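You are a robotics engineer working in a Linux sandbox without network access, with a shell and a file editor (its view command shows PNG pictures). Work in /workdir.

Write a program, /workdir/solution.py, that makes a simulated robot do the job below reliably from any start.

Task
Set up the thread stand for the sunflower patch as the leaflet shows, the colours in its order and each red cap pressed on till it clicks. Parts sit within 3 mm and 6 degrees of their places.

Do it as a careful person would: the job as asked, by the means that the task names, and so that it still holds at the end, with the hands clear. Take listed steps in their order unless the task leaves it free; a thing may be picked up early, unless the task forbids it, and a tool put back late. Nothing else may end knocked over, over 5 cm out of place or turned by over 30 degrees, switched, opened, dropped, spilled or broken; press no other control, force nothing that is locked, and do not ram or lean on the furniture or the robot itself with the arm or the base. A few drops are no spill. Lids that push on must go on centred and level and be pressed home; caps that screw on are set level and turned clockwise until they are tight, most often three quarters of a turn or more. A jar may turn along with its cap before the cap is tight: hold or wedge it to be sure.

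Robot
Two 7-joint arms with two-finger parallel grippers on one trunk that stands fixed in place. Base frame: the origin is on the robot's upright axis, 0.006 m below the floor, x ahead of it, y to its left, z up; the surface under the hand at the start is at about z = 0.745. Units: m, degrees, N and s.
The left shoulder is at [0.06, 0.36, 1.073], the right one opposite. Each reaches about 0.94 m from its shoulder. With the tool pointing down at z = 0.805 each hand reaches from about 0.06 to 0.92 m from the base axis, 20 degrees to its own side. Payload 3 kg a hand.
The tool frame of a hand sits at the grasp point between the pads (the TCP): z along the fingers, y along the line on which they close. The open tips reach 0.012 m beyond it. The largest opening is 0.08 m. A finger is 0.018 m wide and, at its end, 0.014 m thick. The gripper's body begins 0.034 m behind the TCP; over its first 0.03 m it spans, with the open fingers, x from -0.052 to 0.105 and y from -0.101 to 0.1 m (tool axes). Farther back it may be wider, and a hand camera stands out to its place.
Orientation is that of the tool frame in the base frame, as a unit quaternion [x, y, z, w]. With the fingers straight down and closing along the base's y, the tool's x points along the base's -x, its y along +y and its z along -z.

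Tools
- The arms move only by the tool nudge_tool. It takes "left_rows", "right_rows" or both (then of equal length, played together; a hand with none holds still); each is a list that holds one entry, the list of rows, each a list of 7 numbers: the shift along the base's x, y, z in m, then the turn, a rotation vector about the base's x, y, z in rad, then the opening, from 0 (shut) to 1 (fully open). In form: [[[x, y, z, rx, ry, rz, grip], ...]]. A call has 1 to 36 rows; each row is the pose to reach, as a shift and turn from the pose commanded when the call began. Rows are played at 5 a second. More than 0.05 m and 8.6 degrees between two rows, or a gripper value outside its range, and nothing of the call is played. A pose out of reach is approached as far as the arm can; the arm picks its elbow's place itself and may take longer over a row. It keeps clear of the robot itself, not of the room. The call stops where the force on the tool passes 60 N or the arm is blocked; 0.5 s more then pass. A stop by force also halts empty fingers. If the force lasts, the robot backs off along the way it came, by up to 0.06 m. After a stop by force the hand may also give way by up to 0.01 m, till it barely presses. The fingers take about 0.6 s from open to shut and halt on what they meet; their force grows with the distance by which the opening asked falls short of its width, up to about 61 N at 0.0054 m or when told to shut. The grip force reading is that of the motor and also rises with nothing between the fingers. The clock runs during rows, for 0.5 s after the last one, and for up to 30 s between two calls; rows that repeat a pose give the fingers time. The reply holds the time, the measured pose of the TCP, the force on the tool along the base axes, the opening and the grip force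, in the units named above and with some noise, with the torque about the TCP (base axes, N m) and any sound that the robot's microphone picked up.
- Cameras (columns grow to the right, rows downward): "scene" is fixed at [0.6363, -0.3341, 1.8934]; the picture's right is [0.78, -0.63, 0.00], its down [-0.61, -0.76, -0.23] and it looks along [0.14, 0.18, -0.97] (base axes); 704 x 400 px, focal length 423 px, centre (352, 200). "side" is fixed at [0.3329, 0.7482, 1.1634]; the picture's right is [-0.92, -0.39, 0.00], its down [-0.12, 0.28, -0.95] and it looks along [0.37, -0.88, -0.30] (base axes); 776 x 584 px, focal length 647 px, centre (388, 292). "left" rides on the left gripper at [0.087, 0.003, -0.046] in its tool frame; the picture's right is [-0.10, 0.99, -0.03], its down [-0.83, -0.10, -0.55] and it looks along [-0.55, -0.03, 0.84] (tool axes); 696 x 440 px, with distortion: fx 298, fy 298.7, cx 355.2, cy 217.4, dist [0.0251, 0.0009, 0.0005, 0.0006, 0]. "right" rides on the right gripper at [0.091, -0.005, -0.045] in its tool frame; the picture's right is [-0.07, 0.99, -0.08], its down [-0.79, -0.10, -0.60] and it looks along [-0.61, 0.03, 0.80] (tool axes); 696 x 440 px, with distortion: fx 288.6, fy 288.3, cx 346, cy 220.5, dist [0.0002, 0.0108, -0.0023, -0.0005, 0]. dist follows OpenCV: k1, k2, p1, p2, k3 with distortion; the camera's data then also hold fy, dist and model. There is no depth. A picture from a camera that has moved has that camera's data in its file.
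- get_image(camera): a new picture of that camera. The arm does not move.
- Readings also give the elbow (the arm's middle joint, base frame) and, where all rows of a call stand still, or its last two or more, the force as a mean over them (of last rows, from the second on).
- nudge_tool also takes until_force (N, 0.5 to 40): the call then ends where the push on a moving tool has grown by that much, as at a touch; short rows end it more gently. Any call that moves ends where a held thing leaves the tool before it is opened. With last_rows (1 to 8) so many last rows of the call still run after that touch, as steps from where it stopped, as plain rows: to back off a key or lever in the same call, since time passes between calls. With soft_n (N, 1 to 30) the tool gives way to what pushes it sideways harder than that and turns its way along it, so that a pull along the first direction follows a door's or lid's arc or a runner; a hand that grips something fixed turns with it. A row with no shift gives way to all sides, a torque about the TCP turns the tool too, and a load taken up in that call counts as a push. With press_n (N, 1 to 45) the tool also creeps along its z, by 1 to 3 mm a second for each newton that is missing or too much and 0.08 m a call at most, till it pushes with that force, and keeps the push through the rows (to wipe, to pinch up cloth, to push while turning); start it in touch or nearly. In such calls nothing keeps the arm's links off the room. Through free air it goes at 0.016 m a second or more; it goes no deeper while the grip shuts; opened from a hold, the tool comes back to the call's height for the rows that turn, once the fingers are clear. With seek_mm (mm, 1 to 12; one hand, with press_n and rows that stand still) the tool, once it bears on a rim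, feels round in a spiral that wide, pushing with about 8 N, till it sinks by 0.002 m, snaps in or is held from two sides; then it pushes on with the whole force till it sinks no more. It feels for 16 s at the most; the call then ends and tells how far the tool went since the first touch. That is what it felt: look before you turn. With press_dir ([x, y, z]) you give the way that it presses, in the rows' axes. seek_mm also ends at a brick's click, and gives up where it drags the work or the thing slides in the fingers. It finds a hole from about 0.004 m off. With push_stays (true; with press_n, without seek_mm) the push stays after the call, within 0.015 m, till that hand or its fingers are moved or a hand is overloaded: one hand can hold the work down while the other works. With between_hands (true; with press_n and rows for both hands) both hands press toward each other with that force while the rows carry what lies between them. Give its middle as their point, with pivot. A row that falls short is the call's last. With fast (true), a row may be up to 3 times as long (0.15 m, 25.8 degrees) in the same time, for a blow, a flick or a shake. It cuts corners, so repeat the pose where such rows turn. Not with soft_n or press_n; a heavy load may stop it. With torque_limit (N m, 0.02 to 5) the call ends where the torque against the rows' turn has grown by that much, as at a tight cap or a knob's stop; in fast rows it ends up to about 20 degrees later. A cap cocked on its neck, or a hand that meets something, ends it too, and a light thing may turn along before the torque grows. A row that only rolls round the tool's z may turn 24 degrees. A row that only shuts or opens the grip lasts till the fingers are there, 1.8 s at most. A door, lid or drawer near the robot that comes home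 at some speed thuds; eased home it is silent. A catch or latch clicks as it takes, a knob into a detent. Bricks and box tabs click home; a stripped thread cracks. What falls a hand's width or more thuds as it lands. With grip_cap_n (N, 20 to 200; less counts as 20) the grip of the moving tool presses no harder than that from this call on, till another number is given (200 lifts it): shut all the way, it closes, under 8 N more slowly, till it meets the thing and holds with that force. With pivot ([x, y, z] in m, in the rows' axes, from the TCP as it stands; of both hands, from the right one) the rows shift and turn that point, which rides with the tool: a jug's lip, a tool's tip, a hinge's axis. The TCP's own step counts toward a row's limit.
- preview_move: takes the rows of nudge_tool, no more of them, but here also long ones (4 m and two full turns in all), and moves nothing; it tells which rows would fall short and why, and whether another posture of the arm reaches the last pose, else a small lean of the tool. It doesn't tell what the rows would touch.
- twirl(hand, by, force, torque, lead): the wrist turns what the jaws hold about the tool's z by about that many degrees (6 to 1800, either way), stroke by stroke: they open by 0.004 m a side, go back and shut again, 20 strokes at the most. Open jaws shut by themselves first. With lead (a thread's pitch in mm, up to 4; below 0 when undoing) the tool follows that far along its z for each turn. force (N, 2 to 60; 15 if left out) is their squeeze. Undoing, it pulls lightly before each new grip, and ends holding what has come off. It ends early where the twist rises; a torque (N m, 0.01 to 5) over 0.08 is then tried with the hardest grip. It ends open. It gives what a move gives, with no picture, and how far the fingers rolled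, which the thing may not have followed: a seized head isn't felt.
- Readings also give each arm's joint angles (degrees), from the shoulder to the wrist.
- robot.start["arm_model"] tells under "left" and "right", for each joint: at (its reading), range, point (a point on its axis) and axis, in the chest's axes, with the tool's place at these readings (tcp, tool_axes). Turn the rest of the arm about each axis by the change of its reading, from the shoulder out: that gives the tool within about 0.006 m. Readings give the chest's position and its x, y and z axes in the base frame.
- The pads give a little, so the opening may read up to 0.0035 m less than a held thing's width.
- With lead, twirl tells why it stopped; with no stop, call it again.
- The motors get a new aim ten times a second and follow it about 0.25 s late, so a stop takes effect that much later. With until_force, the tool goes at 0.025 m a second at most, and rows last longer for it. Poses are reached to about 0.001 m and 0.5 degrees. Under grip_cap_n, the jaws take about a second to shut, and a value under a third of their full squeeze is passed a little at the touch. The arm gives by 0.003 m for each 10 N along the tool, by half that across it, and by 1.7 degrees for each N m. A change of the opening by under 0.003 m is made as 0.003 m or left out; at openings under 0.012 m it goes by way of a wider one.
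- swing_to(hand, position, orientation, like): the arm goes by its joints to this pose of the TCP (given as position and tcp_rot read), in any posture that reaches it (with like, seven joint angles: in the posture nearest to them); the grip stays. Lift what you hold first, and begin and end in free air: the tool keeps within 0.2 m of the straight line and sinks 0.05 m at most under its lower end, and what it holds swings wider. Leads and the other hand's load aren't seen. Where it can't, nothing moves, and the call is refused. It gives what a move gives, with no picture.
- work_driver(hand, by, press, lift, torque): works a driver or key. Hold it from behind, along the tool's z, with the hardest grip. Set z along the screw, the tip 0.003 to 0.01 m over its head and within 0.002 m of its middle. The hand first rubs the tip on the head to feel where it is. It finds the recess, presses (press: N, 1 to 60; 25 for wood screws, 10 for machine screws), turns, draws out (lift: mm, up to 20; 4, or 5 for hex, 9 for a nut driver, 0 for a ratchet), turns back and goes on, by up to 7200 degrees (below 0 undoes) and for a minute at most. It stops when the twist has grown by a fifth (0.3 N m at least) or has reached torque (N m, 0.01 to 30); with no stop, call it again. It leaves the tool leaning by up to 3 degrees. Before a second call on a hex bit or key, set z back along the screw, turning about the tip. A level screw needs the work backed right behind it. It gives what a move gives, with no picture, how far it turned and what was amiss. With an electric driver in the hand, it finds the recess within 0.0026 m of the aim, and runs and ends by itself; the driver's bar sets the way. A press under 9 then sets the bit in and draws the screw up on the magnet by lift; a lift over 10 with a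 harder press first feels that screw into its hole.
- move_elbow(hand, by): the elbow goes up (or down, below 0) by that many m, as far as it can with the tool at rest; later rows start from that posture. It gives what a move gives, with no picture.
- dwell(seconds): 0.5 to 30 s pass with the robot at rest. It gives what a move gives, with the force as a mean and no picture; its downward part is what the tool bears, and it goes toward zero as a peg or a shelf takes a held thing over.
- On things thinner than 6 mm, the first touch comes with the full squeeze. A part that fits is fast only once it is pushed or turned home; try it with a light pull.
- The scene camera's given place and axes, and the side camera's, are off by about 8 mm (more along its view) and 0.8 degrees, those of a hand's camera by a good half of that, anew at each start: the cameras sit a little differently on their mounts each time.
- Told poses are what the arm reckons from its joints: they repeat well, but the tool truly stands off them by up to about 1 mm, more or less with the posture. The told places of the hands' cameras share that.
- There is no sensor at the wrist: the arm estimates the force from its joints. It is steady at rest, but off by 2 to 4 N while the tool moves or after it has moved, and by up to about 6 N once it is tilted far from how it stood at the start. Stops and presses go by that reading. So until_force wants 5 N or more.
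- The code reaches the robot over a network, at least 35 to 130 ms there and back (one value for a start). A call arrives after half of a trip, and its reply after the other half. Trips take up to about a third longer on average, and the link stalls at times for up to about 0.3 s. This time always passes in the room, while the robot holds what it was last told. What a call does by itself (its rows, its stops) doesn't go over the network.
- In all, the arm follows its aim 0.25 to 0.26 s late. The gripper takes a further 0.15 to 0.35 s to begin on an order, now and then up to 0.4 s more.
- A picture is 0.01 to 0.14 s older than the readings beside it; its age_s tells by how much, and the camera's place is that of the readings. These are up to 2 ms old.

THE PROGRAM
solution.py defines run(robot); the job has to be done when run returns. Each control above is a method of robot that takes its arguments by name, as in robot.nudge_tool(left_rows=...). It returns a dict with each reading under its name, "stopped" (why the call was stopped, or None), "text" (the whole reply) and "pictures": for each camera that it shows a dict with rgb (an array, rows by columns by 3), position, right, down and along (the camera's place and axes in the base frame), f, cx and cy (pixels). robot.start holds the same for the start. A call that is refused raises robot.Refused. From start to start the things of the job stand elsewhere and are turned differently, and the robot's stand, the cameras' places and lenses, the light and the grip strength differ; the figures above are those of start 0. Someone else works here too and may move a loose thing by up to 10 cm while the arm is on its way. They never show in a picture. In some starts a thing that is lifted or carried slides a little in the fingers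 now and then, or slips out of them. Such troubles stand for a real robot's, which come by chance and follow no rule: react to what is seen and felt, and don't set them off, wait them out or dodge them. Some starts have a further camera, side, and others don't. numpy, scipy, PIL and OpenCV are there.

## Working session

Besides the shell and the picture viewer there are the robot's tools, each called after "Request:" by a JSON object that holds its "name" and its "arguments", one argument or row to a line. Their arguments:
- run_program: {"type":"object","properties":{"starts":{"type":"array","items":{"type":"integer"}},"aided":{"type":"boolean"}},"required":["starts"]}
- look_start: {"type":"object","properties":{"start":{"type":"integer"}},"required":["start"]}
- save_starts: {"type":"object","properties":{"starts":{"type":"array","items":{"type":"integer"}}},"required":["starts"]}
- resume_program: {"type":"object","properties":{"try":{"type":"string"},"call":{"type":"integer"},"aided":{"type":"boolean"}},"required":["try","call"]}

Start 0 reads:
time_s: 0.0
left_position: [0.5442, 0.0332, 1.0443]
left_tcp_rot: [0.0, 1.0, 0.0, 0.0]
left_contact_force: [0.0, 0.0, 0.0]
left_wrist_torque: [0.0, 0.0, 0.0]
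left_gripper_width: 0.0799
left_grasp_force: 0.0
left_joint angles: [27.1, 7.6, 7.2, 113.0, -1.1, 59.5, 34.8]
left_elbow: [0.165, 0.295, 1.375]
right_position: [0.472, -0.3639, 1.122]
right_tcp_rot: [-0.001, 1.0, 0.0, 0.0]
right_contact_force: [0.0, 0.0, 0.0]
right_wrist_torque: [0.0, 0.0, 0.0]
right_gripper_width: 0.0799
right_grasp_force: 0.0
right_joint angles: [0.4, -25.8, -0.8, 137.4, -0.4, 68.5, -0.3]
right_elbow: [-0.0029, -0.3621, 1.393]
chest position: [0.0001, 0.0, 1.0731]
chest axes: [[1.0, 0.0002, 0.0], [-0.0002, 1.0, 0.0], [0.0, 0.0, 1.0]]
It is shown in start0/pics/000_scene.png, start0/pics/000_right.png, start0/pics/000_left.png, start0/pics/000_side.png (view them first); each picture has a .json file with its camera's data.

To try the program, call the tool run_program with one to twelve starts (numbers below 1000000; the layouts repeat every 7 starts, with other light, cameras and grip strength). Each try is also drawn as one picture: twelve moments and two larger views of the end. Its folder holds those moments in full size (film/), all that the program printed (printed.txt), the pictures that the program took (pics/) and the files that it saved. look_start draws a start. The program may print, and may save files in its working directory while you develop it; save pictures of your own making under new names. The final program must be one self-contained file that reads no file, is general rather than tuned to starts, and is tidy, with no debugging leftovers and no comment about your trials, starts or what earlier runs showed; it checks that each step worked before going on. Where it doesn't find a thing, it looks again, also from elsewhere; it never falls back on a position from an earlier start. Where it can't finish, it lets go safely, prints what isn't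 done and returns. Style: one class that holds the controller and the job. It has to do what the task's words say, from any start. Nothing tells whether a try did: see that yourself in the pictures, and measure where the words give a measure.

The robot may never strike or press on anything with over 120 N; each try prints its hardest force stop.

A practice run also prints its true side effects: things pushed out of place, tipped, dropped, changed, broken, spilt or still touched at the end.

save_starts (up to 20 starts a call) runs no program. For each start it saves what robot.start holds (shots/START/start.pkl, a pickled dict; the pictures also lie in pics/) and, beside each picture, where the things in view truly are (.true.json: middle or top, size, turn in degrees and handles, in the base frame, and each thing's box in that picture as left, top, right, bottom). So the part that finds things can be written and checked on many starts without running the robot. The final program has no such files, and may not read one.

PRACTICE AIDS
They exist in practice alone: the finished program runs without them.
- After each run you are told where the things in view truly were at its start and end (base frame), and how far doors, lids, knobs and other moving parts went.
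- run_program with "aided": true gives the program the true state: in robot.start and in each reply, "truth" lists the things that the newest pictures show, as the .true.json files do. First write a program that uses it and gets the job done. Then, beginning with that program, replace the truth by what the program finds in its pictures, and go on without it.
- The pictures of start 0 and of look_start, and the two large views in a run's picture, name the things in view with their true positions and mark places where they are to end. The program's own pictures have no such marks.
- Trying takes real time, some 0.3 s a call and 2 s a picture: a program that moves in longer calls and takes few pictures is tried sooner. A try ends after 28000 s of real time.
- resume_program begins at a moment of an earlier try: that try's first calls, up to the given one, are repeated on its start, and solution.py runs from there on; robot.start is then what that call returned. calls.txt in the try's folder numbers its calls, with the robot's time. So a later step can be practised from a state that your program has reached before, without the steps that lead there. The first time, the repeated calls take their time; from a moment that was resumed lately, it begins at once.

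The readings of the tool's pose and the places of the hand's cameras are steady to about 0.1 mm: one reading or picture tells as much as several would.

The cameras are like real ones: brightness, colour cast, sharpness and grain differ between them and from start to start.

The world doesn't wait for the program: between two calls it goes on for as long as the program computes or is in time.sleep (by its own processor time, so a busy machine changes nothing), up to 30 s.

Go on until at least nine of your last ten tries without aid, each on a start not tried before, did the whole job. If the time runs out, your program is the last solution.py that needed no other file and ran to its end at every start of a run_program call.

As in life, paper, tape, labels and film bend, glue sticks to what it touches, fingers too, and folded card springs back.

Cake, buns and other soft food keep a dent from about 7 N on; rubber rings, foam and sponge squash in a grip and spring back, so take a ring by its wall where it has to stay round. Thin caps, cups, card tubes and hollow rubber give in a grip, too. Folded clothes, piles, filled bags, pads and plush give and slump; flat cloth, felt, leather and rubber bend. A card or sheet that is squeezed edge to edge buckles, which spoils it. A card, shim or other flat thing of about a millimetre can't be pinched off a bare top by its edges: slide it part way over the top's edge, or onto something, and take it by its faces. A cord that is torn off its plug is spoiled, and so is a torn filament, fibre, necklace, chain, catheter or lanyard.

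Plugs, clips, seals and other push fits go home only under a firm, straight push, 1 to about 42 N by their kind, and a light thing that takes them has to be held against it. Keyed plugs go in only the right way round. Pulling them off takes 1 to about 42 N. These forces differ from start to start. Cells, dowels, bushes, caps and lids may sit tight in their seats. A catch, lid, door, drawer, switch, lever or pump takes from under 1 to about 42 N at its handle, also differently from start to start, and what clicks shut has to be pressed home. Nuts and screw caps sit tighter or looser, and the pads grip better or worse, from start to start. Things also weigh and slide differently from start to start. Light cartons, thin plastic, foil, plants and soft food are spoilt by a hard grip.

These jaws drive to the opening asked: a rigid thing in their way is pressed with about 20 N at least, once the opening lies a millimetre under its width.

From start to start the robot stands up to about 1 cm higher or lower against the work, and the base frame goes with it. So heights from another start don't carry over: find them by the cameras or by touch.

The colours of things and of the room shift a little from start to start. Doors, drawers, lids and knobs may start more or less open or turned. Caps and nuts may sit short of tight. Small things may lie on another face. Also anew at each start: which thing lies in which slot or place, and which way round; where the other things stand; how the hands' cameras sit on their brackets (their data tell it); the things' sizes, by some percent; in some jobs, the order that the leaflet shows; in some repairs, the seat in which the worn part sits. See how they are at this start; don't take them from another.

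```bash
cd /workdir; ls -laR . | head -50; cat start0/pics/*.json; nproc; python3 -c "import cv2, scipy, numpy; print(cv2.__version__, scipy.__version__, numpy.__version__)"
```

```text
.:
total 16
drwxr-xr-x  4 agent agent 4096 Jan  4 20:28 .
drwxr-xr-x 22 root  root  4096 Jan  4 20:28 ..
drwxr-xr-x  2 agent agent 4096 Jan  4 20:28 pics
drwxr-xr-x  3 agent agent 4096 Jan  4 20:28 start0

./pics:
total 8
drwxr-xr-x 2 agent agent 4096 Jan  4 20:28 .
drwxr-xr-x 4 agent agent 4096 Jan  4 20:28 ..

./start0:
total 12
drwxr-xr-x 3 agent agent 4096 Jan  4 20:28 .
drwxr-xr-x 4 agent agent 4096 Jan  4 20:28 ..
drwxr-xr-x 2 agent agent 4096 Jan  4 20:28 pics

./start0/pics:
total 1920
drwxr-xr-x 2 agent agent   4096 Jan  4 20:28 .
drwxr-xr-x 3 agent agent   4096 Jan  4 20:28 ..
-rw-r--r-- 1 agent agent    274 Jan  1  1970 000_left.json
-rw-r--r-- 1 agent agent 394365 Jan  1  1970 000_left.png
-rw-r--r-- 1 agent agent    278 Jan  1  1970 000_right.json
-rw-r--r-- 1 agent agent 457991 Jan  1  1970 000_right.png
-rw-r--r-- 1 agent agent    199 Jan  1  1970 000_scene.json
-rw-r--r-- 1 agent agent 493369 Jan  1  1970 000_scene.png
-rw-r--r-- 1 agent agent    197 Jan  1  1970 000_side.json
-rw-r--r-- 1 agent agent 587377 Jan  1  1970 000_side.png
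{"position": [0.4583, 0.0357, 1.0906], "right": [0.103, 0.9943, 0.0267], "down": [0.8318, -0.1007, 0.5459], "along": [0.5455, -0.034, -0.8375], "f": 298.0, "cx": 355.2, "cy": 217.4, "fy": 298.7, "dist": [0.0251, 0.0009, 0.0005, 0.0006, 0], "model": "radial", "age_s": 0.051}{"position": [0.3809, -0.3697, 1.1669], "right": [0.0655, 0.9942, 0.0855], "down": [0.7932, -0.1039, 0.6001], "along": [0.6055, 0.0284, -0.7953], "f": 288.6, "cx": 346.0, "cy": 220.5, "fy": 288.3, "dist": [0.0002, 0.0108, -0.0023, -0.0005, 0], "model": "radial", "age_s": 0.045}{"position": [0.6363, -0.3341, 1.8934], "right": [0.7805, -0.6252, 0.0], "down": [-0.6087, -0.7599, -0.2278], "along": [0.1424, 0.1778, -0.9737], "f": 422.7, "cx": 352.0, "cy": 200.0, "age_s": 0.057}{"position": [0.3329, 0.7482, 1.1634], "right": [-0.9205, -0.3907, 0.0], "down": [-0.1184, 0.2789, -0.953], "along": [0.3724, -0.8772, -0.303], "f": 647.0, "cx": 388.0, "cy": 292.0, "age_s": 0.103}2
4.12.0 1.16.1 2.3.5
```

View /workdir/start0/pics/000_scene.png

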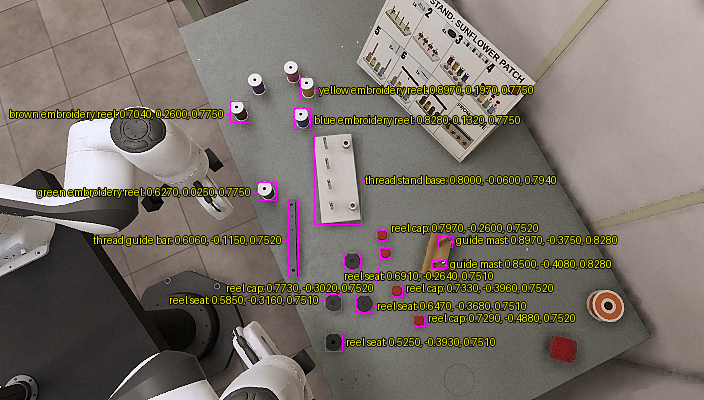

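View /workdir/start0/pics/000_right.png

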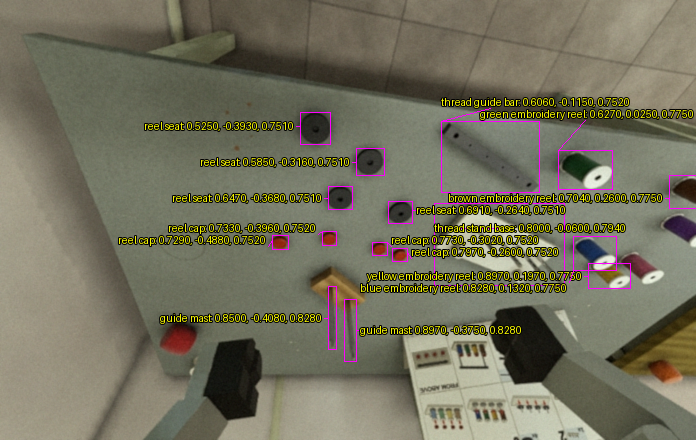

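View /workdir/start0/pics/000_left.png

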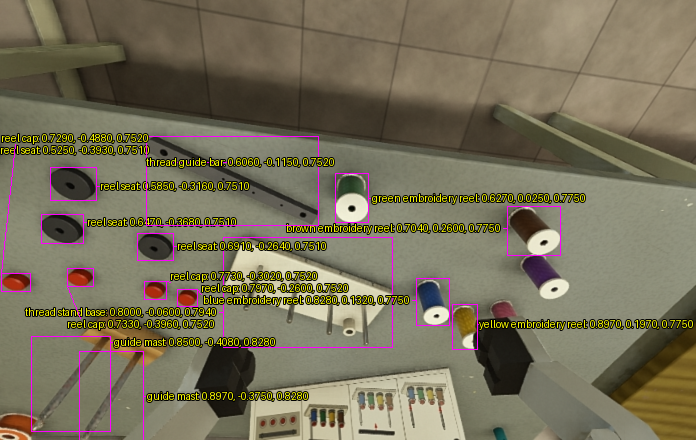

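View /workdir/start0/pics/000_side.png

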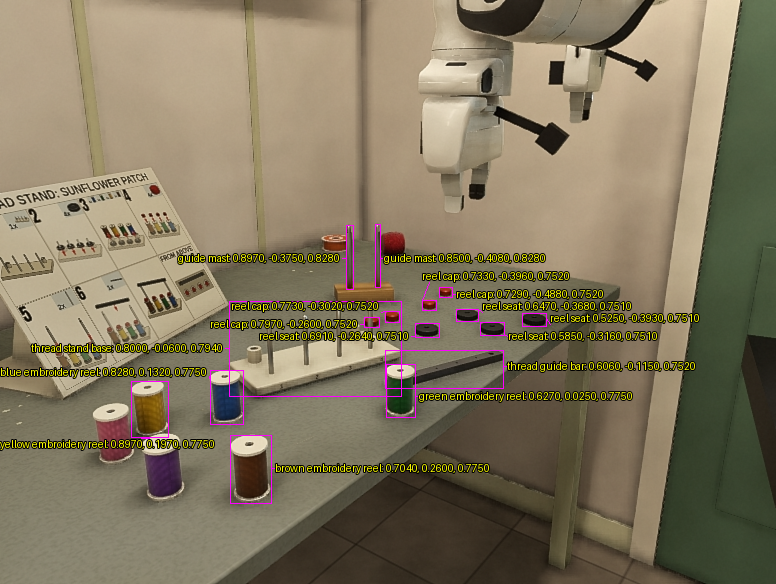

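Request:
{"name": "save_starts", "arguments": {
  "starts": [0,1,2,3,4,5,6,7,8,9,10,11,12,13,14,15,16,17,18,19]
}}

```text
shots/0: start.pkl, pics/000_scene.true.json, pics/000_right.true.json, pics/000_left.true.json, pics/000_side.true.json
shots/1: start.pkl, pics/000_scene.true.json, pics/000_right.true.json, pics/000_left.true.json, pics/000_side.true.json
shots/2: start.pkl, pics/000_scene.true.json, pics/000_right.true.json, pics/000_left.true.json, pics/000_side.true.json
shots/3: start.pkl, pics/000_scene.true.json, pics/000_right.true.json, pics/000_left.true.json, pics/000_side.true.json
shots/4: start.pkl, pics/000_scene.true.json, pics/000_right.true.json, pics/000_left.true.json, pics/000_side.true.json
shots/5: start.pkl, pics/000_scene.true.json, pics/000_right.true.json, pics/000_left.true.json, pics/000_side.true.json
shots/6: start.pkl, pics/000_scene.true.json, pics/000_right.true.json, pics/000_left.true.json, pics/000_side.true.json
shots/7: start.pkl, pics/000_scene.true.json, pics/000_right.true.json, pics/000_left.true.json, pics/000_side.true.json
shots/8: start.pkl, pics/000_scene.true.json, pics/000_right.true.json, pics/000_left.true.json, pics/000_side.true.json
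shots/9: start.pkl, pics/000_scene.true.json, pics/000_right.true.json, pics/000_left.true.json, pics/000_side.true.json
shots/10: start.pkl, pics/000_scene.true.json, pics/000_right.true.json, pics/000_left.true.json, pics/000_side.true.json
shots/11: start.pkl, pics/000_scene.true.json, pics/000_right.true.json, pics/000_left.true.json, pics/000_side.true.json
shots/12: start.pkl, pics/000_scene.true.json, pics/000_right.true.json, pics/000_left.true.json, pics/000_side.true.json
shots/13: start.pkl, pics/000_scene.true.json, pics/000_right.true.json, pics/000_left.true.json, pics/000_side.true.json
shots/14: start.pkl, pics/000_scene.true.json, pics/000_right.true.json, pics/000_left.true.json, pics/000_side.true.json
shots/15: start.pkl, pics/000_scene.true.json, pics/000_right.true.json, pics/000_left.true.json, pics/000_side.true.json
shots/16: start.pkl, pics/000_scene.true.json, pics/000_right.true.json, pics/000_left.true.json, pics/000_side.true.json
shots/17: start.pkl, pics/000_scene.true.json, pics/000_right.true.json, pics/000_left.true.json, pics/000_side.true.json
shots/18: start.pkl, pics/000_scene.true.json, pics/000_right.true.json, pics/000_left.true.json, pics/000_side.true.json
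shots/19: start.pkl, pics/000_scene.true.json, pics/000_right.true.json, pics/000_left.true.json, pics/000_side.true.json
```

```bash
cd /workdir; ls shots/0 shots/0/pics; cat shots/0/pics/000_scene.true.json; echo; python3 -c "
import pickle
d=pickle.load(open('shots/0/start.pkl','rb'))
for k,v in d.items():
    if k=='pictures':
        for c,p in v.items(): print(c,{a:(b if a!='rgb' else (b.shape,b.dtype)) for a,b in p.items()})
    else: print(k,repr(v))
"
```

```text
shots/0:
pics
start.pkl

shots/0/pics:
000_left.json
000_left.png
000_left.true.json
000_right.json
000_right.png
000_right.true.json
000_scene.json
000_scene.png
000_scene.true.json
000_side.json
000_side.png
000_side.true.json
{"time_s": 0.0, "things": [{"name": "thread stand base", "centre": [0.8, -0.06, 0.794], "size": [0.249, 0.107, 0.096], "yaw": -123.0, "tilt": 0, "foot_top_z": [0.746, 0.842], "box": [314, 133, 361, 224]}, {"name": "reel seat", "centre": [0.691, -0.264, 0.751], "size": [0.042, 0.042, 0.011], "yaw": -146.0, "tilt": 0, "foot_top_z": [0.746, 0.756], "box": [344, 253, 360, 269]}, {"name": "brown embroidery reel", "centre": [0.704, 0.26, 0.775], "size": [0.038, 0.036, 0.059], "yaw": -133.0, "tilt": 0, "foot_top_z": [0.745, 0.805], "box": [230, 101, 249, 122]}, {"name": "reel seat", "centre": [0.525, -0.393, 0.751], "size": [0.042, 0.042, 0.011], "yaw": -112.0, "tilt": 0, "foot_top_z": [0.746, 0.756], "box": [325, 333, 342, 351]}, {"name": "yellow embroidery reel", "centre": [0.897, 0.197, 0.775], "size": [0.038, 0.036, 0.059], "yaw": -112.0, "tilt": 0, "foot_top_z": [0.745, 0.805], "box": [300, 77, 315, 99]}, {"name": "reel seat", "centre": [0.585, -0.316, 0.751], "size": [0.042, 0.042, 0.011], "yaw": -66.0, "tilt": 0, "foot_top_z": [0.746, 0.756], "box": [325, 294, 341, 311]}, {"name":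 "green embroidery reel", "centre": [0.627, 0.025, 0.775], "size": [0.038, 0.036, 0.059], "yaw": -105.0, "tilt": 0, "foot_top_z": [0.745, 0.805], "box": [257, 182, 276, 200]}, {"name": "reel seat", "centre": [0.647, -0.368, 0.751], "size": [0.042, 0.042, 0.011], "yaw": -87.0, "tilt": 0, "foot_top_z": [0.746, 0.756], "box": [356, 295, 373, 312]}, {"name": "blue embroidery reel", "centre": [0.828, 0.132, 0.775], "size": [0.038, 0.036, 0.059], "yaw": -98.0, "tilt": 0, "foot_top_z": [0.745, 0.805], "box": [294, 108, 310, 129]}, {"name": "guide mast", "centre": [0.897, -0.375, 0.828], "size": [0.011, 0.011, 0.149], "yaw": 45.0, "tilt": 0, "foot_top_z": [0.753, 0.902], "box": [438, 236, 452, 247]}, {"name": "guide mast", "centre": [0.85, -0.408, 0.828], "size": [0.011, 0.011, 0.149], "yaw": -57.0, "tilt": 0, "foot_top_z": [0.753, 0.902], "box": [432, 260, 446, 268]}, {"name": "thread guide bar", "centre": [0.606, -0.115, 0.752], "size": [0.21, 0.017, 0.012], "yaw": -125.0, "tilt": 0, "foot_top_z": [0.746, 0.758], "box": [288, 199, 298, 277]}, {"name": "reel cap", "centre": [0.797, -0.26, 0.752], "size": [0.027, 0.027, 0.012], "yaw": -107.0, "tilt": 0, "foot_top_z": [0.745, 0.758], "box": [377, 230, 387, 240]}, {"name": "reel cap", "centre": [0.773, -0.302, 0.752], "size": [0.027, 0.027, 0.012], "yaw": -133.0, "tilt": 0, "foot_top_z": [0.745, 0.758], "box": [380, 248, 391, 258]}, {"name": "reel cap", "centre": [0.733, -0.396, 0.752], "size": [0.027, 0.027, 0.012], "yaw": -104.0, "tilt": 0, "foot_top_z": [0.745, 0.758], "box": [391, 285, 402, 296]}, {"name": "reel cap", "centre": [0.729, -0.488, 0.752], "size": [0.027, 0.027, 0.012], "yaw": -87.0, "tilt": 0, "foot_top_z": [0.745, 0.758], "box": [413, 315, 424, 326]}]}
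stopped None
text 'time_s: 0.0\nleft_position: [0.5442, 0.0332, 1.0443]\nleft_tcp_rot: [0.0, 1.0, 0.0, 0.0]\nleft_contact_force: [0.0, 0.0, 0.0]\nleft_wrist_torque: [0.0, 0.0, 0.0]\nleft_gripper_width: 0.0799\nleft_grasp_force: 0.0\nleft_joint angles: [27.1, 7.6, 7.2, 113.0, -1.1, 59.5, 34.8]\nleft_elbow: [0.165, 0.295, 1.375]\nright_position: [0.472, -0.3639, 1.122]\nright_tcp_rot: [-0.001, 1.0, 0.0, 0.0]\nright_contact_force: [0.0, 0.0, 0.0]\nright_wrist_torque: [0.0, 0.0, 0.0]\nright_gripper_width: 0.0799\nright_grasp_force: 0.0\nright_joint angles: [0.4, -25.8, -0.8, 137.4, -0.4, 68.5, -0.3]\nright_elbow: [-0.0029, -0.3621, 1.393]\nchest position: [0.0001, 0.0, 1.0731]\nchest axes: [[1.0, 0.0002, 0.0], [-0.0002, 1.0, 0.0], [0.0, 0.0, 1.0]]'
time_s 0.0
left_position [0.5442, 0.0332, 1.0443]
left_tcp_rot [0.0, 1.0, 0.0, 0.0]
left_contact_force [0.0, 0.0, 0.0]
left_wrist_torque [0.0, 0.0, 0.0]
left_gripper_width 0.0799
left_grasp_force 0.0
left_joint angles [27.1, 7.6, 7.2, 113.0, -1.1, 59.5, 34.8]
left_elbow [0.165, 0.295, 1.375]
right_position [0.472, -0.3639, 1.122]
right_tcp_rot [-0.001, 1.0, 0.0, 0.0]
right_contact_force [0.0, 0.0, 0.0]
right_wrist_torque [0.0, 0.0, 0.0]
right_gripper_width 0.0799
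right_grasp_force 0.0
right_joint angles [0.4, -25.8, -0.8, 137.4, -0.4, 68.5, -0.3]
right_elbow [-0.0029, -0.3621, 1.393]
chest position [0.0001, 0.0, 1.0731]
chest axes [[1.0, 0.0002, 0.0], [-0.0002, 1.0, 0.0], [0.0, 0.0, 1.0]]
scene {'position': array([ 0.6363, -0.3341,  1.8934]), 'right': array([ 0.7805, -0.6252,  0.    ]), 'down': array([-0.6087, -0.7599, -0.2278]), 'along': array([ 0.1424,  0.1778, -0.9737]), 'f': 422.7, 'cx': 352.0, 'cy': 200.0, 'age_s': 0.057, 'rgb': ((400, 704, 3), dtype('uint8'))}
right {'position': array([ 0.3809, -0.3697,  1.1669]), 'right': array([0.0655, 0.9942, 0.0855]), 'down': array([ 0.7932, -0.1039,  0.6001]), 'along': array([ 0.6055,  0.0284, -0.7953]), 'f': 288.6, 'cx': 346.0, 'cy': 220.5, 'fy': 288.3, 'dist': array([ 0.0002,  0.0108, -0.0023, -0.0005,  0.    ]), 'model': 'radial', 'age_s': 0.045, 'rgb': ((440, 696, 3), dtype('uint8'))}
left {'position': array([0.4583, 0.0357, 1.0906]), 'right': array([0.103 , 0.9943, 0.0267]), 'down': array([ 0.8318, -0.1007,  0.5459]), 'along': array([ 0.5455, -0.034 , -0.8375]), 'f': 298.0, 'cx': 355.2, 'cy': 217.4, 'fy': 298.7, 'dist': array([0.0251, 0.0009, 0.0005, 0.0006, 0.    ]), 'model': 'radial', 'age_s': 0.051, 'rgb': ((440, 696, 3), dtype('uint8'))}
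side {'position': array([0.3329, 0.7482, 1.1634]), 'right': array([-0.9205, -0.3907,  0.    ]), 'down': array([-0.1184,  0.2789, -0.953 ]), 'along': array([ 0.3724, -0.8772, -0.303 ]), 'f': 647.0, 'cx': 388.0, 'cy': 292.0, 'age_s': 0.103, 'rgb': ((584, 776, 3), dtype('uint8'))}
arm_model {'left': {'at': [27.12, 7.63, 7.18, 112.97, -1.13, 59.46, 34.79], 'range': [[-164.0, 164.0], [-99.0, 99.0], [-164.0, 164.0], [6.0, 174.0], [-164.0, 164.0], [-33.0, 179.0], [-209.0, 119.0]], 'point': [[0.06, 0.36, 0.0], [0.06, 0.36, 0.0], [0.0973, 0.3409, 0.3132], [0.1648, 0.2947, 0.3023], [0.4718, 0.0834, 0.1783], [0.4718, 0.0834, 0.1783], [0.5441, 0.0332, 0.0713]], 'axis': [[0.0, 0.0, -1.0], [0.4558, 0.8901, 0.0], [-0.1181, 0.0605, -0.9912], [0.5625, 0.8266, -0.0166], [-0.7073, 0.4915, 0.508], [0.5708, 0.8211, 0.0003], [-0.0003, -0.0002, 1.0]], 'slides': [False, False, False, False, False, False, False], 'tcp': [0.5441, 0.0332, -0.0287], 'tool_axes': [[-1.0, 0.0003, -0.0003], [0.0003, 1.0, 0.0002], [0.0003, 0.0002, -1.0]]}, 'right': {'at': [0.37, -25.83, -0.84, 137.37, -0.4, 68.5, -0.31], 'range': [[-164.0, 164.0], [-99.0, 99.0], [-164.0, 164.0], [6.0, 174.0], [-164.0, 164.0], [-33.0, 179.0], [-209.0, 119.0]], 'point': [[0.06, -0.36, 0.0], [0.06, -0.36, 0.0], [-0.0777, -0.3609, 0.2844], [-0.0034, -0.3616, 0.3204], [0.384, -0.3638, 0.2561], [0.384, -0.3638, 0.2561], [0.4719, -0.3642, 0.149]], 'axis': [[0.0, 0.0, 1.0], [-0.0065, 1.0, 0.0], [-0.4357, -0.0028, 0.9001], [0.0067, 1.0, 0.0064], [0.9301, -0.0039, -0.3672], [0.0041, 1.0, -0.0001], [-0.0007, -0.0001, -1.0]], 'slides': [False, False, False, False, False, False, False], 'tcp': [0.4719, -0.3642, 0.049], 'tool_axes': [[-1.0, -0.0013, 0.0007], [-0.0013, 1.0, -0.0001], [-0.0007, -0.0001, -1.0]]}}
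```

```bash
cd /workdir; mkdir -p v; python3 -c "
import pickle,json,cv2,numpy as np
for s in range(20):
    d=pickle.load(open(f'shots/{s}/start.pkl','rb'))
    print('START',s,list(d['pictures']), d['left_position'],d['left_tcp_rot'],d['right_position'],d['right_tcp_rot'],d['chest position'], d['pictures']['scene']['position'],d['pictures']['scene']['rgb'].shape,d['pictures']['left']['rgb'].shape,d['pictures']['left']['f'])
    T={}
    for c in d['pictures']:
        for t in json.load(open(f'shots/{s}/pics/000_{c}.true.json'))['things']:
            T[(t['name'],tuple(t['centre']))]=t
    if s<9:
      for k in sorted(T): 
        t=T[k]; print('  ',t['name'],t['centre'],t['size'],t['yaw'],t['tilt'],t['foot_top_z'],{a:b for a,b in t.items() if a not in ('name','centre','size','yaw','tilt','foot_top_z','box')})
ims=[pickle.load(open(f'shots/{s}/start.pkl','rb'))['pictures']['scene']['rgb'] for s in range(8)]
cv2.imwrite('v/a.png',np.vstack([np.hstack(ims[i:i+2]) for i in (0,2,4,6)])[:,:,::-1])
"
```

```text
START 0 ['scene', 'right', 'left', 'side'] [0.5442, 0.0332, 1.0443] [0.0, 1.0, 0.0, 0.0] [0.472, -0.3639, 1.122] [-0.001, 1.0, 0.0, 0.0] [0.0001, 0.0, 1.0731] [ 0.6363 -0.3341  1.8934] (400, 704, 3) (440, 696, 3) 298.0
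   blue embroidery reel [0.828, 0.132, 0.775] [0.038, 0.036, 0.059] -98.0 0 [0.745, 0.805] {}
   brown embroidery reel [0.704, 0.26, 0.775] [0.038, 0.036, 0.059] -133.0 0 [0.745, 0.805] {}
   green embroidery reel [0.627, 0.025, 0.775] [0.038, 0.036, 0.059] -105.0 0 [0.745, 0.805] {}
   guide mast [0.85, -0.408, 0.828] [0.011, 0.011, 0.149] -57.0 0 [0.753, 0.902] {}
   guide mast [0.897, -0.375, 0.828] [0.011, 0.011, 0.149] 45.0 0 [0.753, 0.902] {}
   reel cap [0.729, -0.488, 0.752] [0.027, 0.027, 0.012] -87.0 0 [0.745, 0.758] {}
   reel cap [0.733, -0.396, 0.752] [0.027, 0.027, 0.012] -104.0 0 [0.745, 0.758] {}
   reel cap [0.773, -0.302, 0.752] [0.027, 0.027, 0.012] -133.0 0 [0.745, 0.758] {}
   reel cap [0.797, -0.26, 0.752] [0.027, 0.027, 0.012] -107.0 0 [0.745, 0.758] {}
   reel seat [0.525, -0.393, 0.751] [0.042, 0.042, 0.011] -112.0 0 [0.746, 0.756] {}
   reel seat [0.585, -0.316, 0.751] [0.042, 0.042, 0.011] -66.0 0 [0.746, 0.756] {}
   reel seat [0.647, -0.368, 0.751] [0.042, 0.042, 0.011] -87.0 0 [0.746, 0.756] {}
   reel seat [0.691, -0.264, 0.751] [0.042, 0.042, 0.011] -146.0 0 [0.746, 0.756] {}
   thread guide bar [0.606, -0.115, 0.752] [0.21, 0.017, 0.012] -125.0 0 [0.746, 0.758] {}
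   thread stand base [0.8, -0.06, 0.794] [0.249, 0.107, 0.096] -123.0 0 [0.746, 0.842] {}
   yellow embroidery reel [0.897, 0.197, 0.775] [0.038, 0.036, 0.059] -112.0 0 [0.745, 0.805] {}
START 1 ['scene', 'right', 'left', 'side'] [0.4825, 0.2648, 1.0491] [0.0, 1.0, 0.0, 0.0] [0.5789, -0.1588, 1.0077] [0.0, 1.0, 0.0, 0.0] [0.0, 0.0001, 1.0729] [0.488  0.3211 1.7485] (400, 704, 3) (440, 696, 3) 339.9
   blue embroidery reel [0.717, 0.367, 0.761] [0.039, 0.037, 0.06] -78.0 0 [0.731, 0.791] {}
   brown embroidery reel [0.716, 0.482, 0.761] [0.039, 0.037, 0.06] -110.0 0 [0.731, 0.791] {}
   green embroidery reel [0.594, 0.378, 0.761] [0.039, 0.037, 0.06] -111.0 0 [0.731, 0.791] {}
   guide mast [0.856, -0.101, 0.814] [0.012, 0.012, 0.151] 22.0 0 [0.739, 0.89] {}
   guide mast [0.876, -0.156, 0.814] [0.012, 0.012, 0.151] 102.0 0 [0.739, 0.89] {}
   reel cap [0.737, -0.048, 0.737] [0.027, 0.027, 0.013] -125.0 0 [0.731, 0.743] {}
   reel cap [0.742, 0.005, 0.737] [0.027, 0.027, 0.013] -75.0 0 [0.731, 0.743] {}
   reel cap [0.785, -0.192, 0.737] [0.027, 0.027, 0.013] -71.0 0 [0.731, 0.743] {}
   reel cap [0.796, -0.058, 0.737] [0.027, 0.027, 0.013] -36.0 0 [0.731, 0.743] {}
   reel seat [0.584, 0.03, 0.736] [0.043, 0.043, 0.011] -120.0 0 [0.731, 0.742] {}
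   reel seat [0.625, -0.058, 0.736] [0.043, 0.043, 0.011] -65.0 0 [0.731, 0.742] {}
   reel seat [0.626, -0.179, 0.736] [0.043, 0.043, 0.011] -88.0 0 [0.731, 0.742] {}
   reel seat [0.72, -0.228, 0.736] [0.043, 0.043, 0.011] -108.0 0 [0.731, 0.742] {}
   thread guide bar [0.59, 0.205, 0.737] [0.213, 0.017, 0.013] -85.0 0 [0.731, 0.743] {}
   thread stand base [0.768, 0.183, 0.78] [0.252, 0.108, 0.097] -90.0 0 [0.731, 0.828] {}
   yellow embroidery reel [0.829, 0.418, 0.761] [0.039, 0.037, 0.06] -65.0 0 [0.731, 0.791] {}
START 2 ['scene', 'right', 'left', 'side'] [0.6553, 0.0188, 1.0218] [0.0, 1.0, 0.0, 0.0] [0.4129, -0.3983, 1.0549] [0.0, 1.0, 0.0, 0.0] [0.0002, 0.0001, 1.0731] [0.5773 0.0781 1.8109] (400, 704, 3) (440, 696, 3) 357.0
   blue embroidery reel [0.878, 0.091, 0.768] [0.039, 0.038, 0.061] -92.0 0 [0.737, 0.799] {}
   brown embroidery reel [0.784, 0.249, 0.768] [0.039, 0.038, 0.061] -90.0 0 [0.737, 0.799] {}
   green embroidery reel [0.735, 0.117, 0.768] [0.039, 0.038, 0.061] -63.0 0 [0.737, 0.799] {}
   guide mast [0.848, -0.469, 0.822] [0.012, 0.012, 0.154] 9.0 0 [0.745, 0.899] {}
   guide mast [0.848, -0.41, 0.822] [0.012, 0.012, 0.154] 52.0 0 [0.745, 0.899] {}
   reel cap [0.634, -0.307, 0.744] [0.028, 0.028, 0.013] -99.0 0 [0.737, 0.75] {}
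   reel cap [0.715, -0.491, 0.744] [0.028, 0.028, 0.013] -54.0 0 [0.737, 0.75] {}
   reel cap [0.76, -0.267, 0.744] [0.028, 0.028, 0.013] -75.0 0 [0.737, 0.75] {}
   reel cap [0.839, -0.294, 0.744] [0.028, 0.028, 0.013] -53.0 0 [0.737, 0.75] {}
   reel seat [0.56, -0.301, 0.743] [0.043, 0.043, 0.011] -121.0 0 [0.737, 0.748] {}
   reel seat [0.585, -0.384, 0.743] [0.043, 0.043, 0.011] -112.0 0 [0.737, 0.748] {}
   reel seat [0.651, -0.442, 0.743] [0.043, 0.043, 0.011] -101.0 0 [0.737, 0.748] {}
   reel seat [0.687, -0.334, 0.743] [0.043, 0.043, 0.011] -87.0 0 [0.737, 0.748] {}
   thread guide bar [0.624, -0.133, 0.744] [0.217, 0.018, 0.013] -122.0 0 [0.737, 0.75] {}
   thread stand base [0.782, -0.091, 0.787] [0.257, 0.111, 0.099] -131.0 0 [0.737, 0.837] {}
   yellow embroidery reel [0.924, 0.198, 0.768] [0.039, 0.038, 0.061] -88.0 0 [0.737, 0.799] {}
START 3 ['scene', 'right', 'left', 'side'] [0.4813, 0.0613, 1.0414] [0.0, 1.0, 0.0, 0.0] [0.4196, -0.3527, 1.0934] [-0.001, 1.0, 0.0, -0.001] [0.0002, -0.0, 1.0729] [0.622  0.0095 1.8989] (400, 704, 3) (440, 696, 3) 315.6
   blue embroidery reel [0.702, 0.121, 0.767] [0.04, 0.038, 0.062] -134.0 0 [0.736, 0.798] {}
   brown embroidery reel [0.646, 0.163, 0.767] [0.04, 0.038, 0.062] -115.0 0 [0.736, 0.798] {}
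   green embroidery reel [0.615, 0.069, 0.767] [0.04, 0.038, 0.062] -86.0 0 [0.736, 0.798] {}
   guide mast [0.866, -0.357, 0.822] [0.012, 0.012, 0.155] -177.0 0 [0.744, 0.899] {}
   guide mast [0.883, -0.415, 0.822] [0.012, 0.012, 0.155] 35.0 0 [0.744, 0.899] {}
   reel cap [0.687, -0.37, 0.742] [0.028, 0.028, 0.013] -91.0 0 [0.736, 0.749] {}
   reel cap [0.695, -0.43, 0.742] [0.028, 0.028, 0.013] -115.0 0 [0.736, 0.749] {}
   reel cap [0.724, -0.524, 0.742] [0.028, 0.028, 0.013] -51.0 0 [0.736, 0.749] {}
   reel cap [0.741, -0.314, 0.742] [0.028, 0.028, 0.013] -135.0 0 [0.736, 0.749] {}
   reel seat [0.538, -0.351, 0.741] [0.044, 0.044, 0.011] -104.0 0 [0.736, 0.747] {}
   reel seat [0.538, -0.237, 0.741] [0.044, 0.044, 0.011] -120.0 0 [0.736, 0.747] {}
   reel seat [0.584, -0.428, 0.741] [0.044, 0.044, 0.011] -93.0 0 [0.736, 0.747] {}
   reel seat [0.621, -0.356, 0.741] [0.044, 0.044, 0.011] -90.0 0 [0.736, 0.747] {}
   thread guide bar [0.652, -0.134, 0.742] [0.219, 0.018, 0.013] -104.0 0 [0.736, 0.749] {}
   thread stand base [0.808, -0.103, 0.786] [0.259, 0.112, 0.1] -73.0 0 [0.736, 0.836] {}
   yellow embroidery reel [0.785, 0.186, 0.767] [0.04, 0.038, 0.062] -57.0 0 [0.736, 0.798] {}
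START 4 ['scene', 'right', 'left', 'side'] [0.4805, 0.0647, 1.0355] [0.0, 1.0, 0.0, 0.0] [0.5176, -0.3444, 1.0452] [0.0, 1.0, 0.0, 0.0] [-0.0, -0.0001, 1.073] [0.5528 0.2256 1.7568] (400, 704, 3) (440, 696, 3) 275.4
   blue embroidery reel [0.677, 0.099, 0.778] [0.039, 0.037, 0.06] -111.0 0 [0.748, 0.808] {}
   brown embroidery reel [0.787, 0.227, 0.778] [0.039, 0.037, 0.06] -147.0 0 [0.748, 0.808] {}
   green embroidery reel [0.676, 0.202, 0.778] [0.039, 0.037, 0.06] -115.0 0 [0.748, 0.808] {}
   guide mast [0.897, -0.383, 0.832] [0.012, 0.012, 0.151] 105.0 0 [0.756, 0.907] {}
   guide mast [0.925, -0.332, 0.832] [0.012, 0.012, 0.151] -145.0 0 [0.756, 0.907] {}
   reel cap [0.74, -0.256, 0.754] [0.027, 0.027, 0.013] -67.0 0 [0.748, 0.761] {}
   reel cap [0.801, -0.469, 0.754] [0.027, 0.027, 0.013] -90.0 0 [0.748, 0.761] {}
   reel cap [0.802, -0.407, 0.754] [0.027, 0.027, 0.013] -120.0 0 [0.748, 0.761] {}
   reel cap [0.812, -0.262, 0.754] [0.027, 0.027, 0.013] -136.0 0 [0.748, 0.761] {}
   reel seat [0.579, -0.349, 0.754] [0.043, 0.043, 0.011] -86.0 0 [0.748, 0.759] {}
   reel seat [0.614, -0.284, 0.754] [0.043, 0.043, 0.011] -82.0 0 [0.748, 0.759] {}
   reel seat [0.643, -0.431, 0.754] [0.043, 0.043, 0.011] -117.0 0 [0.748, 0.759] {}
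   reel seat [0.686, -0.215, 0.754] [0.043, 0.043, 0.011] -117.0 0 [0.748, 0.759] {}
   thread guide bar [0.62, -0.091, 0.754] [0.213, 0.017, 0.013] -79.0 0 [0.748, 0.761] {}
   thread stand base [0.77, -0.036, 0.797] [0.252, 0.109, 0.097] -87.0 0 [0.748, 0.846] {}
   yellow embroidery reel [0.867, 0.213, 0.778] [0.039, 0.037, 0.06] -89.0 0 [0.748, 0.808] {}
START 5 ['scene', 'right', 'left', 'side'] [0.6257, 0.0398, 1.0191] [0.001, 1.0, 0.0, 0.0] [0.5422, -0.4339, 1.0752] [0.0, 1.0, 0.0, 0.0] [-0.0, -0.0, 1.0728] [ 0.8036 -0.1996  1.845 ] (400, 704, 3) (440, 696, 3) 294.9
   blue embroidery reel [0.771, 0.076, 0.761] [0.038, 0.036, 0.058] -74.0 0 [0.731, 0.79] {}
   brown embroidery reel [0.7, 0.214, 0.761] [0.038, 0.036, 0.058] -75.0 0 [0.731, 0.79] {}
   green embroidery reel [0.608, 0.067, 0.761] [0.038, 0.036, 0.058] -75.0 0 [0.731, 0.79] {}
   guide mast [0.815, -0.437, 0.812] [0.011, 0.011, 0.147] 15.0 0 [0.739, 0.886] {}
   guide mast [0.835, -0.383, 0.812] [0.011, 0.011, 0.147] -90.0 0 [0.739, 0.886] {}
   reel cap [0.717, -0.339, 0.738] [0.026, 0.026, 0.012] -77.0 0 [0.731, 0.744] {}
   reel cap [0.718, -0.282, 0.738] [0.026, 0.026, 0.012] -73.0 0 [0.731, 0.744] {}
   reel cap [0.724, -0.503, 0.738] [0.026, 0.026, 0.012] -122.0 0 [0.731, 0.744] {}
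   reel cap [0.724, -0.41, 0.738] [0.026, 0.026, 0.012] -127.0 0 [0.731, 0.744] {}
   reel seat [0.551, -0.415, 0.737] [0.041, 0.041, 0.01] -101.0 0 [0.731, 0.742] {}
   reel seat [0.558, -0.302, 0.737] [0.041, 0.041, 0.01] -107.0 0 [0.731, 0.742] {}
   reel seat [0.633, -0.295, 0.737] [0.041, 0.041, 0.01] -86.0 0 [0.731, 0.742] {}
   reel seat [0.651, -0.402, 0.737] [0.041, 0.041, 0.01] -109.0 0 [0.731, 0.742] {}
   thread guide bar [0.591, -0.126, 0.738] [0.207, 0.017, 0.012] -101.0 0 [0.731, 0.744] {}
   thread stand base [0.775, -0.109, 0.779] [0.245, 0.105, 0.095] -103.0 0 [0.731, 0.826] {}
   yellow embroidery reel [0.826, 0.227, 0.761] [0.038, 0.036, 0.058] -105.0 0 [0.731, 0.79] {}
START 6 ['scene', 'right', 'left', 'side'] [0.4063, 0.0581, 1.0946] [-0.001, 1.0, -0.001, 0.0] [0.5427, -0.4003, 1.0576] [0.0, 1.0, 0.001, 0.0] [0.0001, -0.0, 1.0731] [0.4972 0.3251 2.0928] (400, 704, 3) (440, 696, 3) 335.9
   blue embroidery reel [0.849, 0.136, 0.778] [0.038, 0.036, 0.059] -90.0 0 [0.749, 0.808] {}
   brown embroidery reel [0.617, 0.24, 0.778] [0.038, 0.036, 0.059] -93.0 0 [0.749, 0.808] {}
   green embroidery reel [0.76, 0.216, 0.778] [0.038, 0.036, 0.059] -117.0 0 [0.749, 0.808] {}
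   guide mast [0.857, -0.256, 0.831] [0.011, 0.011, 0.149] -146.0 0 [0.756, 0.905] {}
   guide mast [0.862, -0.313, 0.831] [0.011, 0.011, 0.149] -177.0 0 [0.756, 0.905] {}
   reel cap [0.682, -0.21, 0.755] [0.027, 0.027, 0.012] -121.0 0 [0.749, 0.761] {}
   reel cap [0.736, -0.215, 0.755] [0.027, 0.027, 0.012] -143.0 0 [0.749, 0.761] {}
   reel cap [0.751, -0.36, 0.755] [0.027, 0.027, 0.012] -130.0 0 [0.749, 0.761] {}
   reel cap [0.861, -0.38, 0.755] [0.027, 0.027, 0.012] -93.0 0 [0.749, 0.761] {}
   reel seat [0.569, -0.397, 0.754] [0.042, 0.042, 0.01] -87.0 0 [0.749, 0.759] {}
   reel seat [0.578, -0.272, 0.754] [0.042, 0.042, 0.01] -94.0 0 [0.749, 0.759] {}
   reel seat [0.636, -0.403, 0.754] [0.042, 0.042, 0.01] -86.0 0 [0.749, 0.759] {}
   reel seat [0.688, -0.28, 0.754] [0.042, 0.042, 0.01] -98.0 0 [0.749, 0.759] {}
   thread guide bar [0.588, -0.081, 0.755] [0.21, 0.017, 0.012] -99.0 0 [0.749, 0.761] {}
   thread stand base [0.757, -0.036, 0.797] [0.248, 0.107, 0.096] -105.0 0 [0.749, 0.845] {}
   yellow embroidery reel [0.937, 0.215, 0.778] [0.038, 0.036, 0.059] -133.0 0 [0.749, 0.808] {}
START 7 ['scene', 'right', 'left', 'side'] [0.483, 0.0511, 1.0288] [0.0, 1.0, 0.0, 0.0] [0.4874, -0.4223, 1.0372] [0.0, 1.0, 0.0, 0.0] [-0.0002, 0.0001, 1.0728] [ 0.445  -0.0397  1.877 ] (400, 704, 3) (440, 696, 3) 288.4
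   blue embroidery reel [0.828, 0.132, 0.775] [0.038, 0.036, 0.059] -98.0 0 [0.745, 0.805] {}
   brown embroidery reel [0.704, 0.26, 0.775] [0.038, 0.036, 0.059] -133.0 0 [0.745, 0.805] {}
   green embroidery reel [0.627, 0.025, 0.775] [0.038, 0.036, 0.059] -105.0 0 [0.745, 0.805] {}
   guide mast [0.85, -0.408, 0.828] [0.011, 0.011, 0.149] -57.0 0 [0.753, 0.902] {}
   guide mast [0.897, -0.375, 0.828] [0.011, 0.011, 0.149] 45.0 0 [0.753, 0.902] {}
   reel cap [0.729, -0.488, 0.752] [0.027, 0.027, 0.012] -87.0 0 [0.745, 0.758] {}
   reel cap [0.733, -0.396, 0.752] [0.027, 0.027, 0.012] -104.0 0 [0.745, 0.758] {}
   reel cap [0.773, -0.302, 0.752] [0.027, 0.027, 0.012] -133.0 0 [0.745, 0.758] {}
   reel cap [0.797, -0.26, 0.752] [0.027, 0.027, 0.012] -107.0 0 [0.745, 0.758] {}
   reel seat [0.525, -0.393, 0.751] [0.042, 0.042, 0.011] -112.0 0 [0.746, 0.756] {}
   reel seat [0.585, -0.316, 0.751] [0.042, 0.042, 0.011] -66.0 0 [0.746, 0.756] {}
   reel seat [0.647, -0.368, 0.751] [0.042, 0.042, 0.011] -87.0 0 [0.746, 0.756] {}
   reel seat [0.691, -0.264, 0.751] [0.042, 0.042, 0.011] -146.0 0 [0.746, 0.756] {}
   thread guide bar [0.606, -0.115, 0.752] [0.21, 0.017, 0.012] -125.0 0 [0.746, 0.758] {}
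   thread stand base [0.8, -0.06, 0.794] [0.249, 0.107, 0.096] -123.0 0 [0.746, 0.842] {}
   yellow embroidery reel [0.897, 0.197, 0.775] [0.038, 0.036, 0.059] -112.0 0 [0.745, 0.805] {}
START 8 ['scene', 'right', 'left', 'side'] [0.4957, 0.2791, 1.006] [0.0, 1.0, 0.0, 0.0] [0.5935, -0.2461, 1.0901] [0.0, 1.0, 0.0, 0.0] [-0.0, -0.0001, 1.073] [6.7970e-01 1.7000e-03 1.7855e+00] (400, 704, 3) (440, 696, 3) 332.9
   blue embroidery reel [0.717, 0.367, 0.761] [0.039, 0.037, 0.06] -78.0 0 [0.731, 0.791] {}
   brown embroidery reel [0.716, 0.482, 0.761] [0.039, 0.037, 0.06] -110.0 0 [0.731, 0.791] {}
   green embroidery reel [0.594, 0.378, 0.761] [0.039, 0.037, 0.06] -111.0 0 [0.731, 0.791] {}
   guide mast [0.856, -0.101, 0.814] [0.012, 0.012, 0.151] 22.0 0 [0.739, 0.89] {}
   guide mast [0.876, -0.156, 0.814] [0.012, 0.012, 0.151] 102.0 0 [0.739, 0.89] {}
   reel cap [0.737, -0.048, 0.737] [0.027, 0.027, 0.013] -125.0 0 [0.731, 0.743] {}
   reel cap [0.742, 0.005, 0.737] [0.027, 0.027, 0.013] -75.0 0 [0.731, 0.743] {}
   reel cap [0.785, -0.192, 0.737] [0.027, 0.027, 0.013] -71.0 0 [0.731, 0.743] {}
   reel cap [0.796, -0.058, 0.737] [0.027, 0.027, 0.013] -36.0 0 [0.731, 0.743] {}
   reel seat [0.584, 0.03, 0.736] [0.043, 0.043, 0.011] -120.0 0 [0.731, 0.742] {}
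   reel seat [0.625, -0.058, 0.736] [0.043, 0.043, 0.011] -65.0 0 [0.731, 0.742] {}
   reel seat [0.626, -0.179, 0.736] [0.043, 0.043, 0.011] -88.0 0 [0.731, 0.742] {}
   reel seat [0.72, -0.228, 0.736] [0.043, 0.043, 0.011] -108.0 0 [0.731, 0.742] {}
   thread guide bar [0.59, 0.205, 0.737] [0.213, 0.017, 0.013] -85.0 0 [0.731, 0.743] {}
   thread stand base [0.768, 0.183, 0.78] [0.252, 0.108, 0.097] -90.0 0 [0.731, 0.828] {}
   yellow embroidery reel [0.829, 0.418, 0.761] [0.039, 0.037, 0.06] -65.0 0 [0.731, 0.791] {}
START 9 ['scene', 'right', 'left', 'side'] [0.6355, 0.0341, 1.0571] [0.0, 1.0, 0.0, 0.0] [0.4525, -0.3768, 1.0203] [0.0, 1.0, 0.0, 0.0] [-0.0001, 0.0002, 1.073] [ 0.5359 -0.2878  1.8064] (400, 704, 3) (440, 696, 3) 291.2
START 10 ['scene', 'right', 'left', 'side'] [0.4789, 0.0771, 1.019] [0.0, 1.0, 0.0, 0.0] [0.4614, -0.401, 1.1183] [0.0, 1.0, 0.0, -0.001] [0.0001, 0.0, 1.0729] [0.3518 0.1388 2.1786] (400, 704, 3) (440, 696, 3) 260.4
START 11 ['scene', 'right', 'left', 'side'] [0.4236, 0.5694, 1.0453] [0.0, 1.0, 0.0, 0.0] [0.4003, -0.3321, 1.0587] [0.001, 1.0, 0.001, 0.0] [0.0002, -0.0001, 1.0732] [0.5135 0.0933 1.9731] (400, 704, 3) (440, 696, 3) 293.6
START 12 ['scene', 'right', 'left', 'side'] [0.6232, 0.0122, 1.1102] [0.0, 1.0, 0.0, 0.0] [0.4802, -0.4559, 1.0717] [0.0, 1.0, 0.0, 0.0] [0.0, -0.0, 1.0732] [ 0.8301 -0.0928  1.8447] (400, 704, 3) (440, 696, 3) 315.4
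START 13 ['scene', 'right', 'left', 'side'] [0.562, 0.1649, 1.0213] [0.0, 1.0, 0.0, 0.0] [0.4357, -0.3635, 1.0326] [0.0, 1.0, 0.0, -0.001] [0.0001, 0.0002, 1.0729] [0.5782 0.2096 1.771 ] (400, 704, 3) (440, 696, 3) 299.5
START 14 ['scene', 'right', 'left', 'side'] [0.4854, 0.0096, 1.0509] [0.0, 1.0, 0.0, 0.0] [0.5158, -0.3947, 1.1139] [0.0, 1.0, 0.0, 0.0] [-0.0, 0.0, 1.0729] [ 0.6146 -0.1762  1.9134] (400, 704, 3) (440, 696, 3) 266.7
START 15 ['scene', 'right', 'left', 'side'] [0.655, 0.2415, 1.0664] [0.0, 1.0, 0.0, -0.001] [0.6263, -0.1803, 1.0805] [0.0, 1.0, 0.0, 0.0] [0.0001, 0.0, 1.0729] [1.1715 0.0928 2.0402] (400, 704, 3) (440, 696, 3) 296.5
START 16 ['scene', 'right', 'left', 'side'] [0.4072, 0.0534, 1.1023] [0.0, 1.0, 0.0, 0.0] [0.5392, -0.4312, 1.1168] [0.0, 1.0, 0.0, 0.0] [0.0001, 0.0003, 1.0729] [0.5919 0.232  1.7587] (400, 704, 3) (440, 696, 3) 283.3
START 17 ['scene', 'right', 'left', 'side'] [0.5729, 0.0976, 1.0994] [0.0, 1.0, 0.0, 0.0] [0.4148, -0.3328, 1.0128] [0.0, 1.0, 0.0, 0.0] [0.0001, -0.0001, 1.073] [0.7723 0.158  1.8626] (400, 704, 3) (440, 696, 3) 319.2
START 18 ['scene', 'right', 'left', 'side'] [0.6624, 0.1689, 1.1235] [-0.001, 1.0, 0.0, 0.0] [0.5354, -0.4322, 1.1242] [-0.001, 1.0, 0.0, 0.0] [-0.0, -0.0, 1.0731] [ 0.4187 -0.1842  1.7816] (400, 704, 3) (440, 696, 3) 296.5
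START 19 ['scene', 'right', 'left', 'side'] [0.4793, 0.0756, 1.0443] [0.0, 1.0, 0.0, 0.0] [0.4952, -0.4835, 1.0403] [0.0, 1.0, 0.0, 0.0] [-0.0, 0.0001, 1.073] [ 0.536  -0.1076  1.8383] (400, 704, 3) (440, 696, 3) 305.7
```

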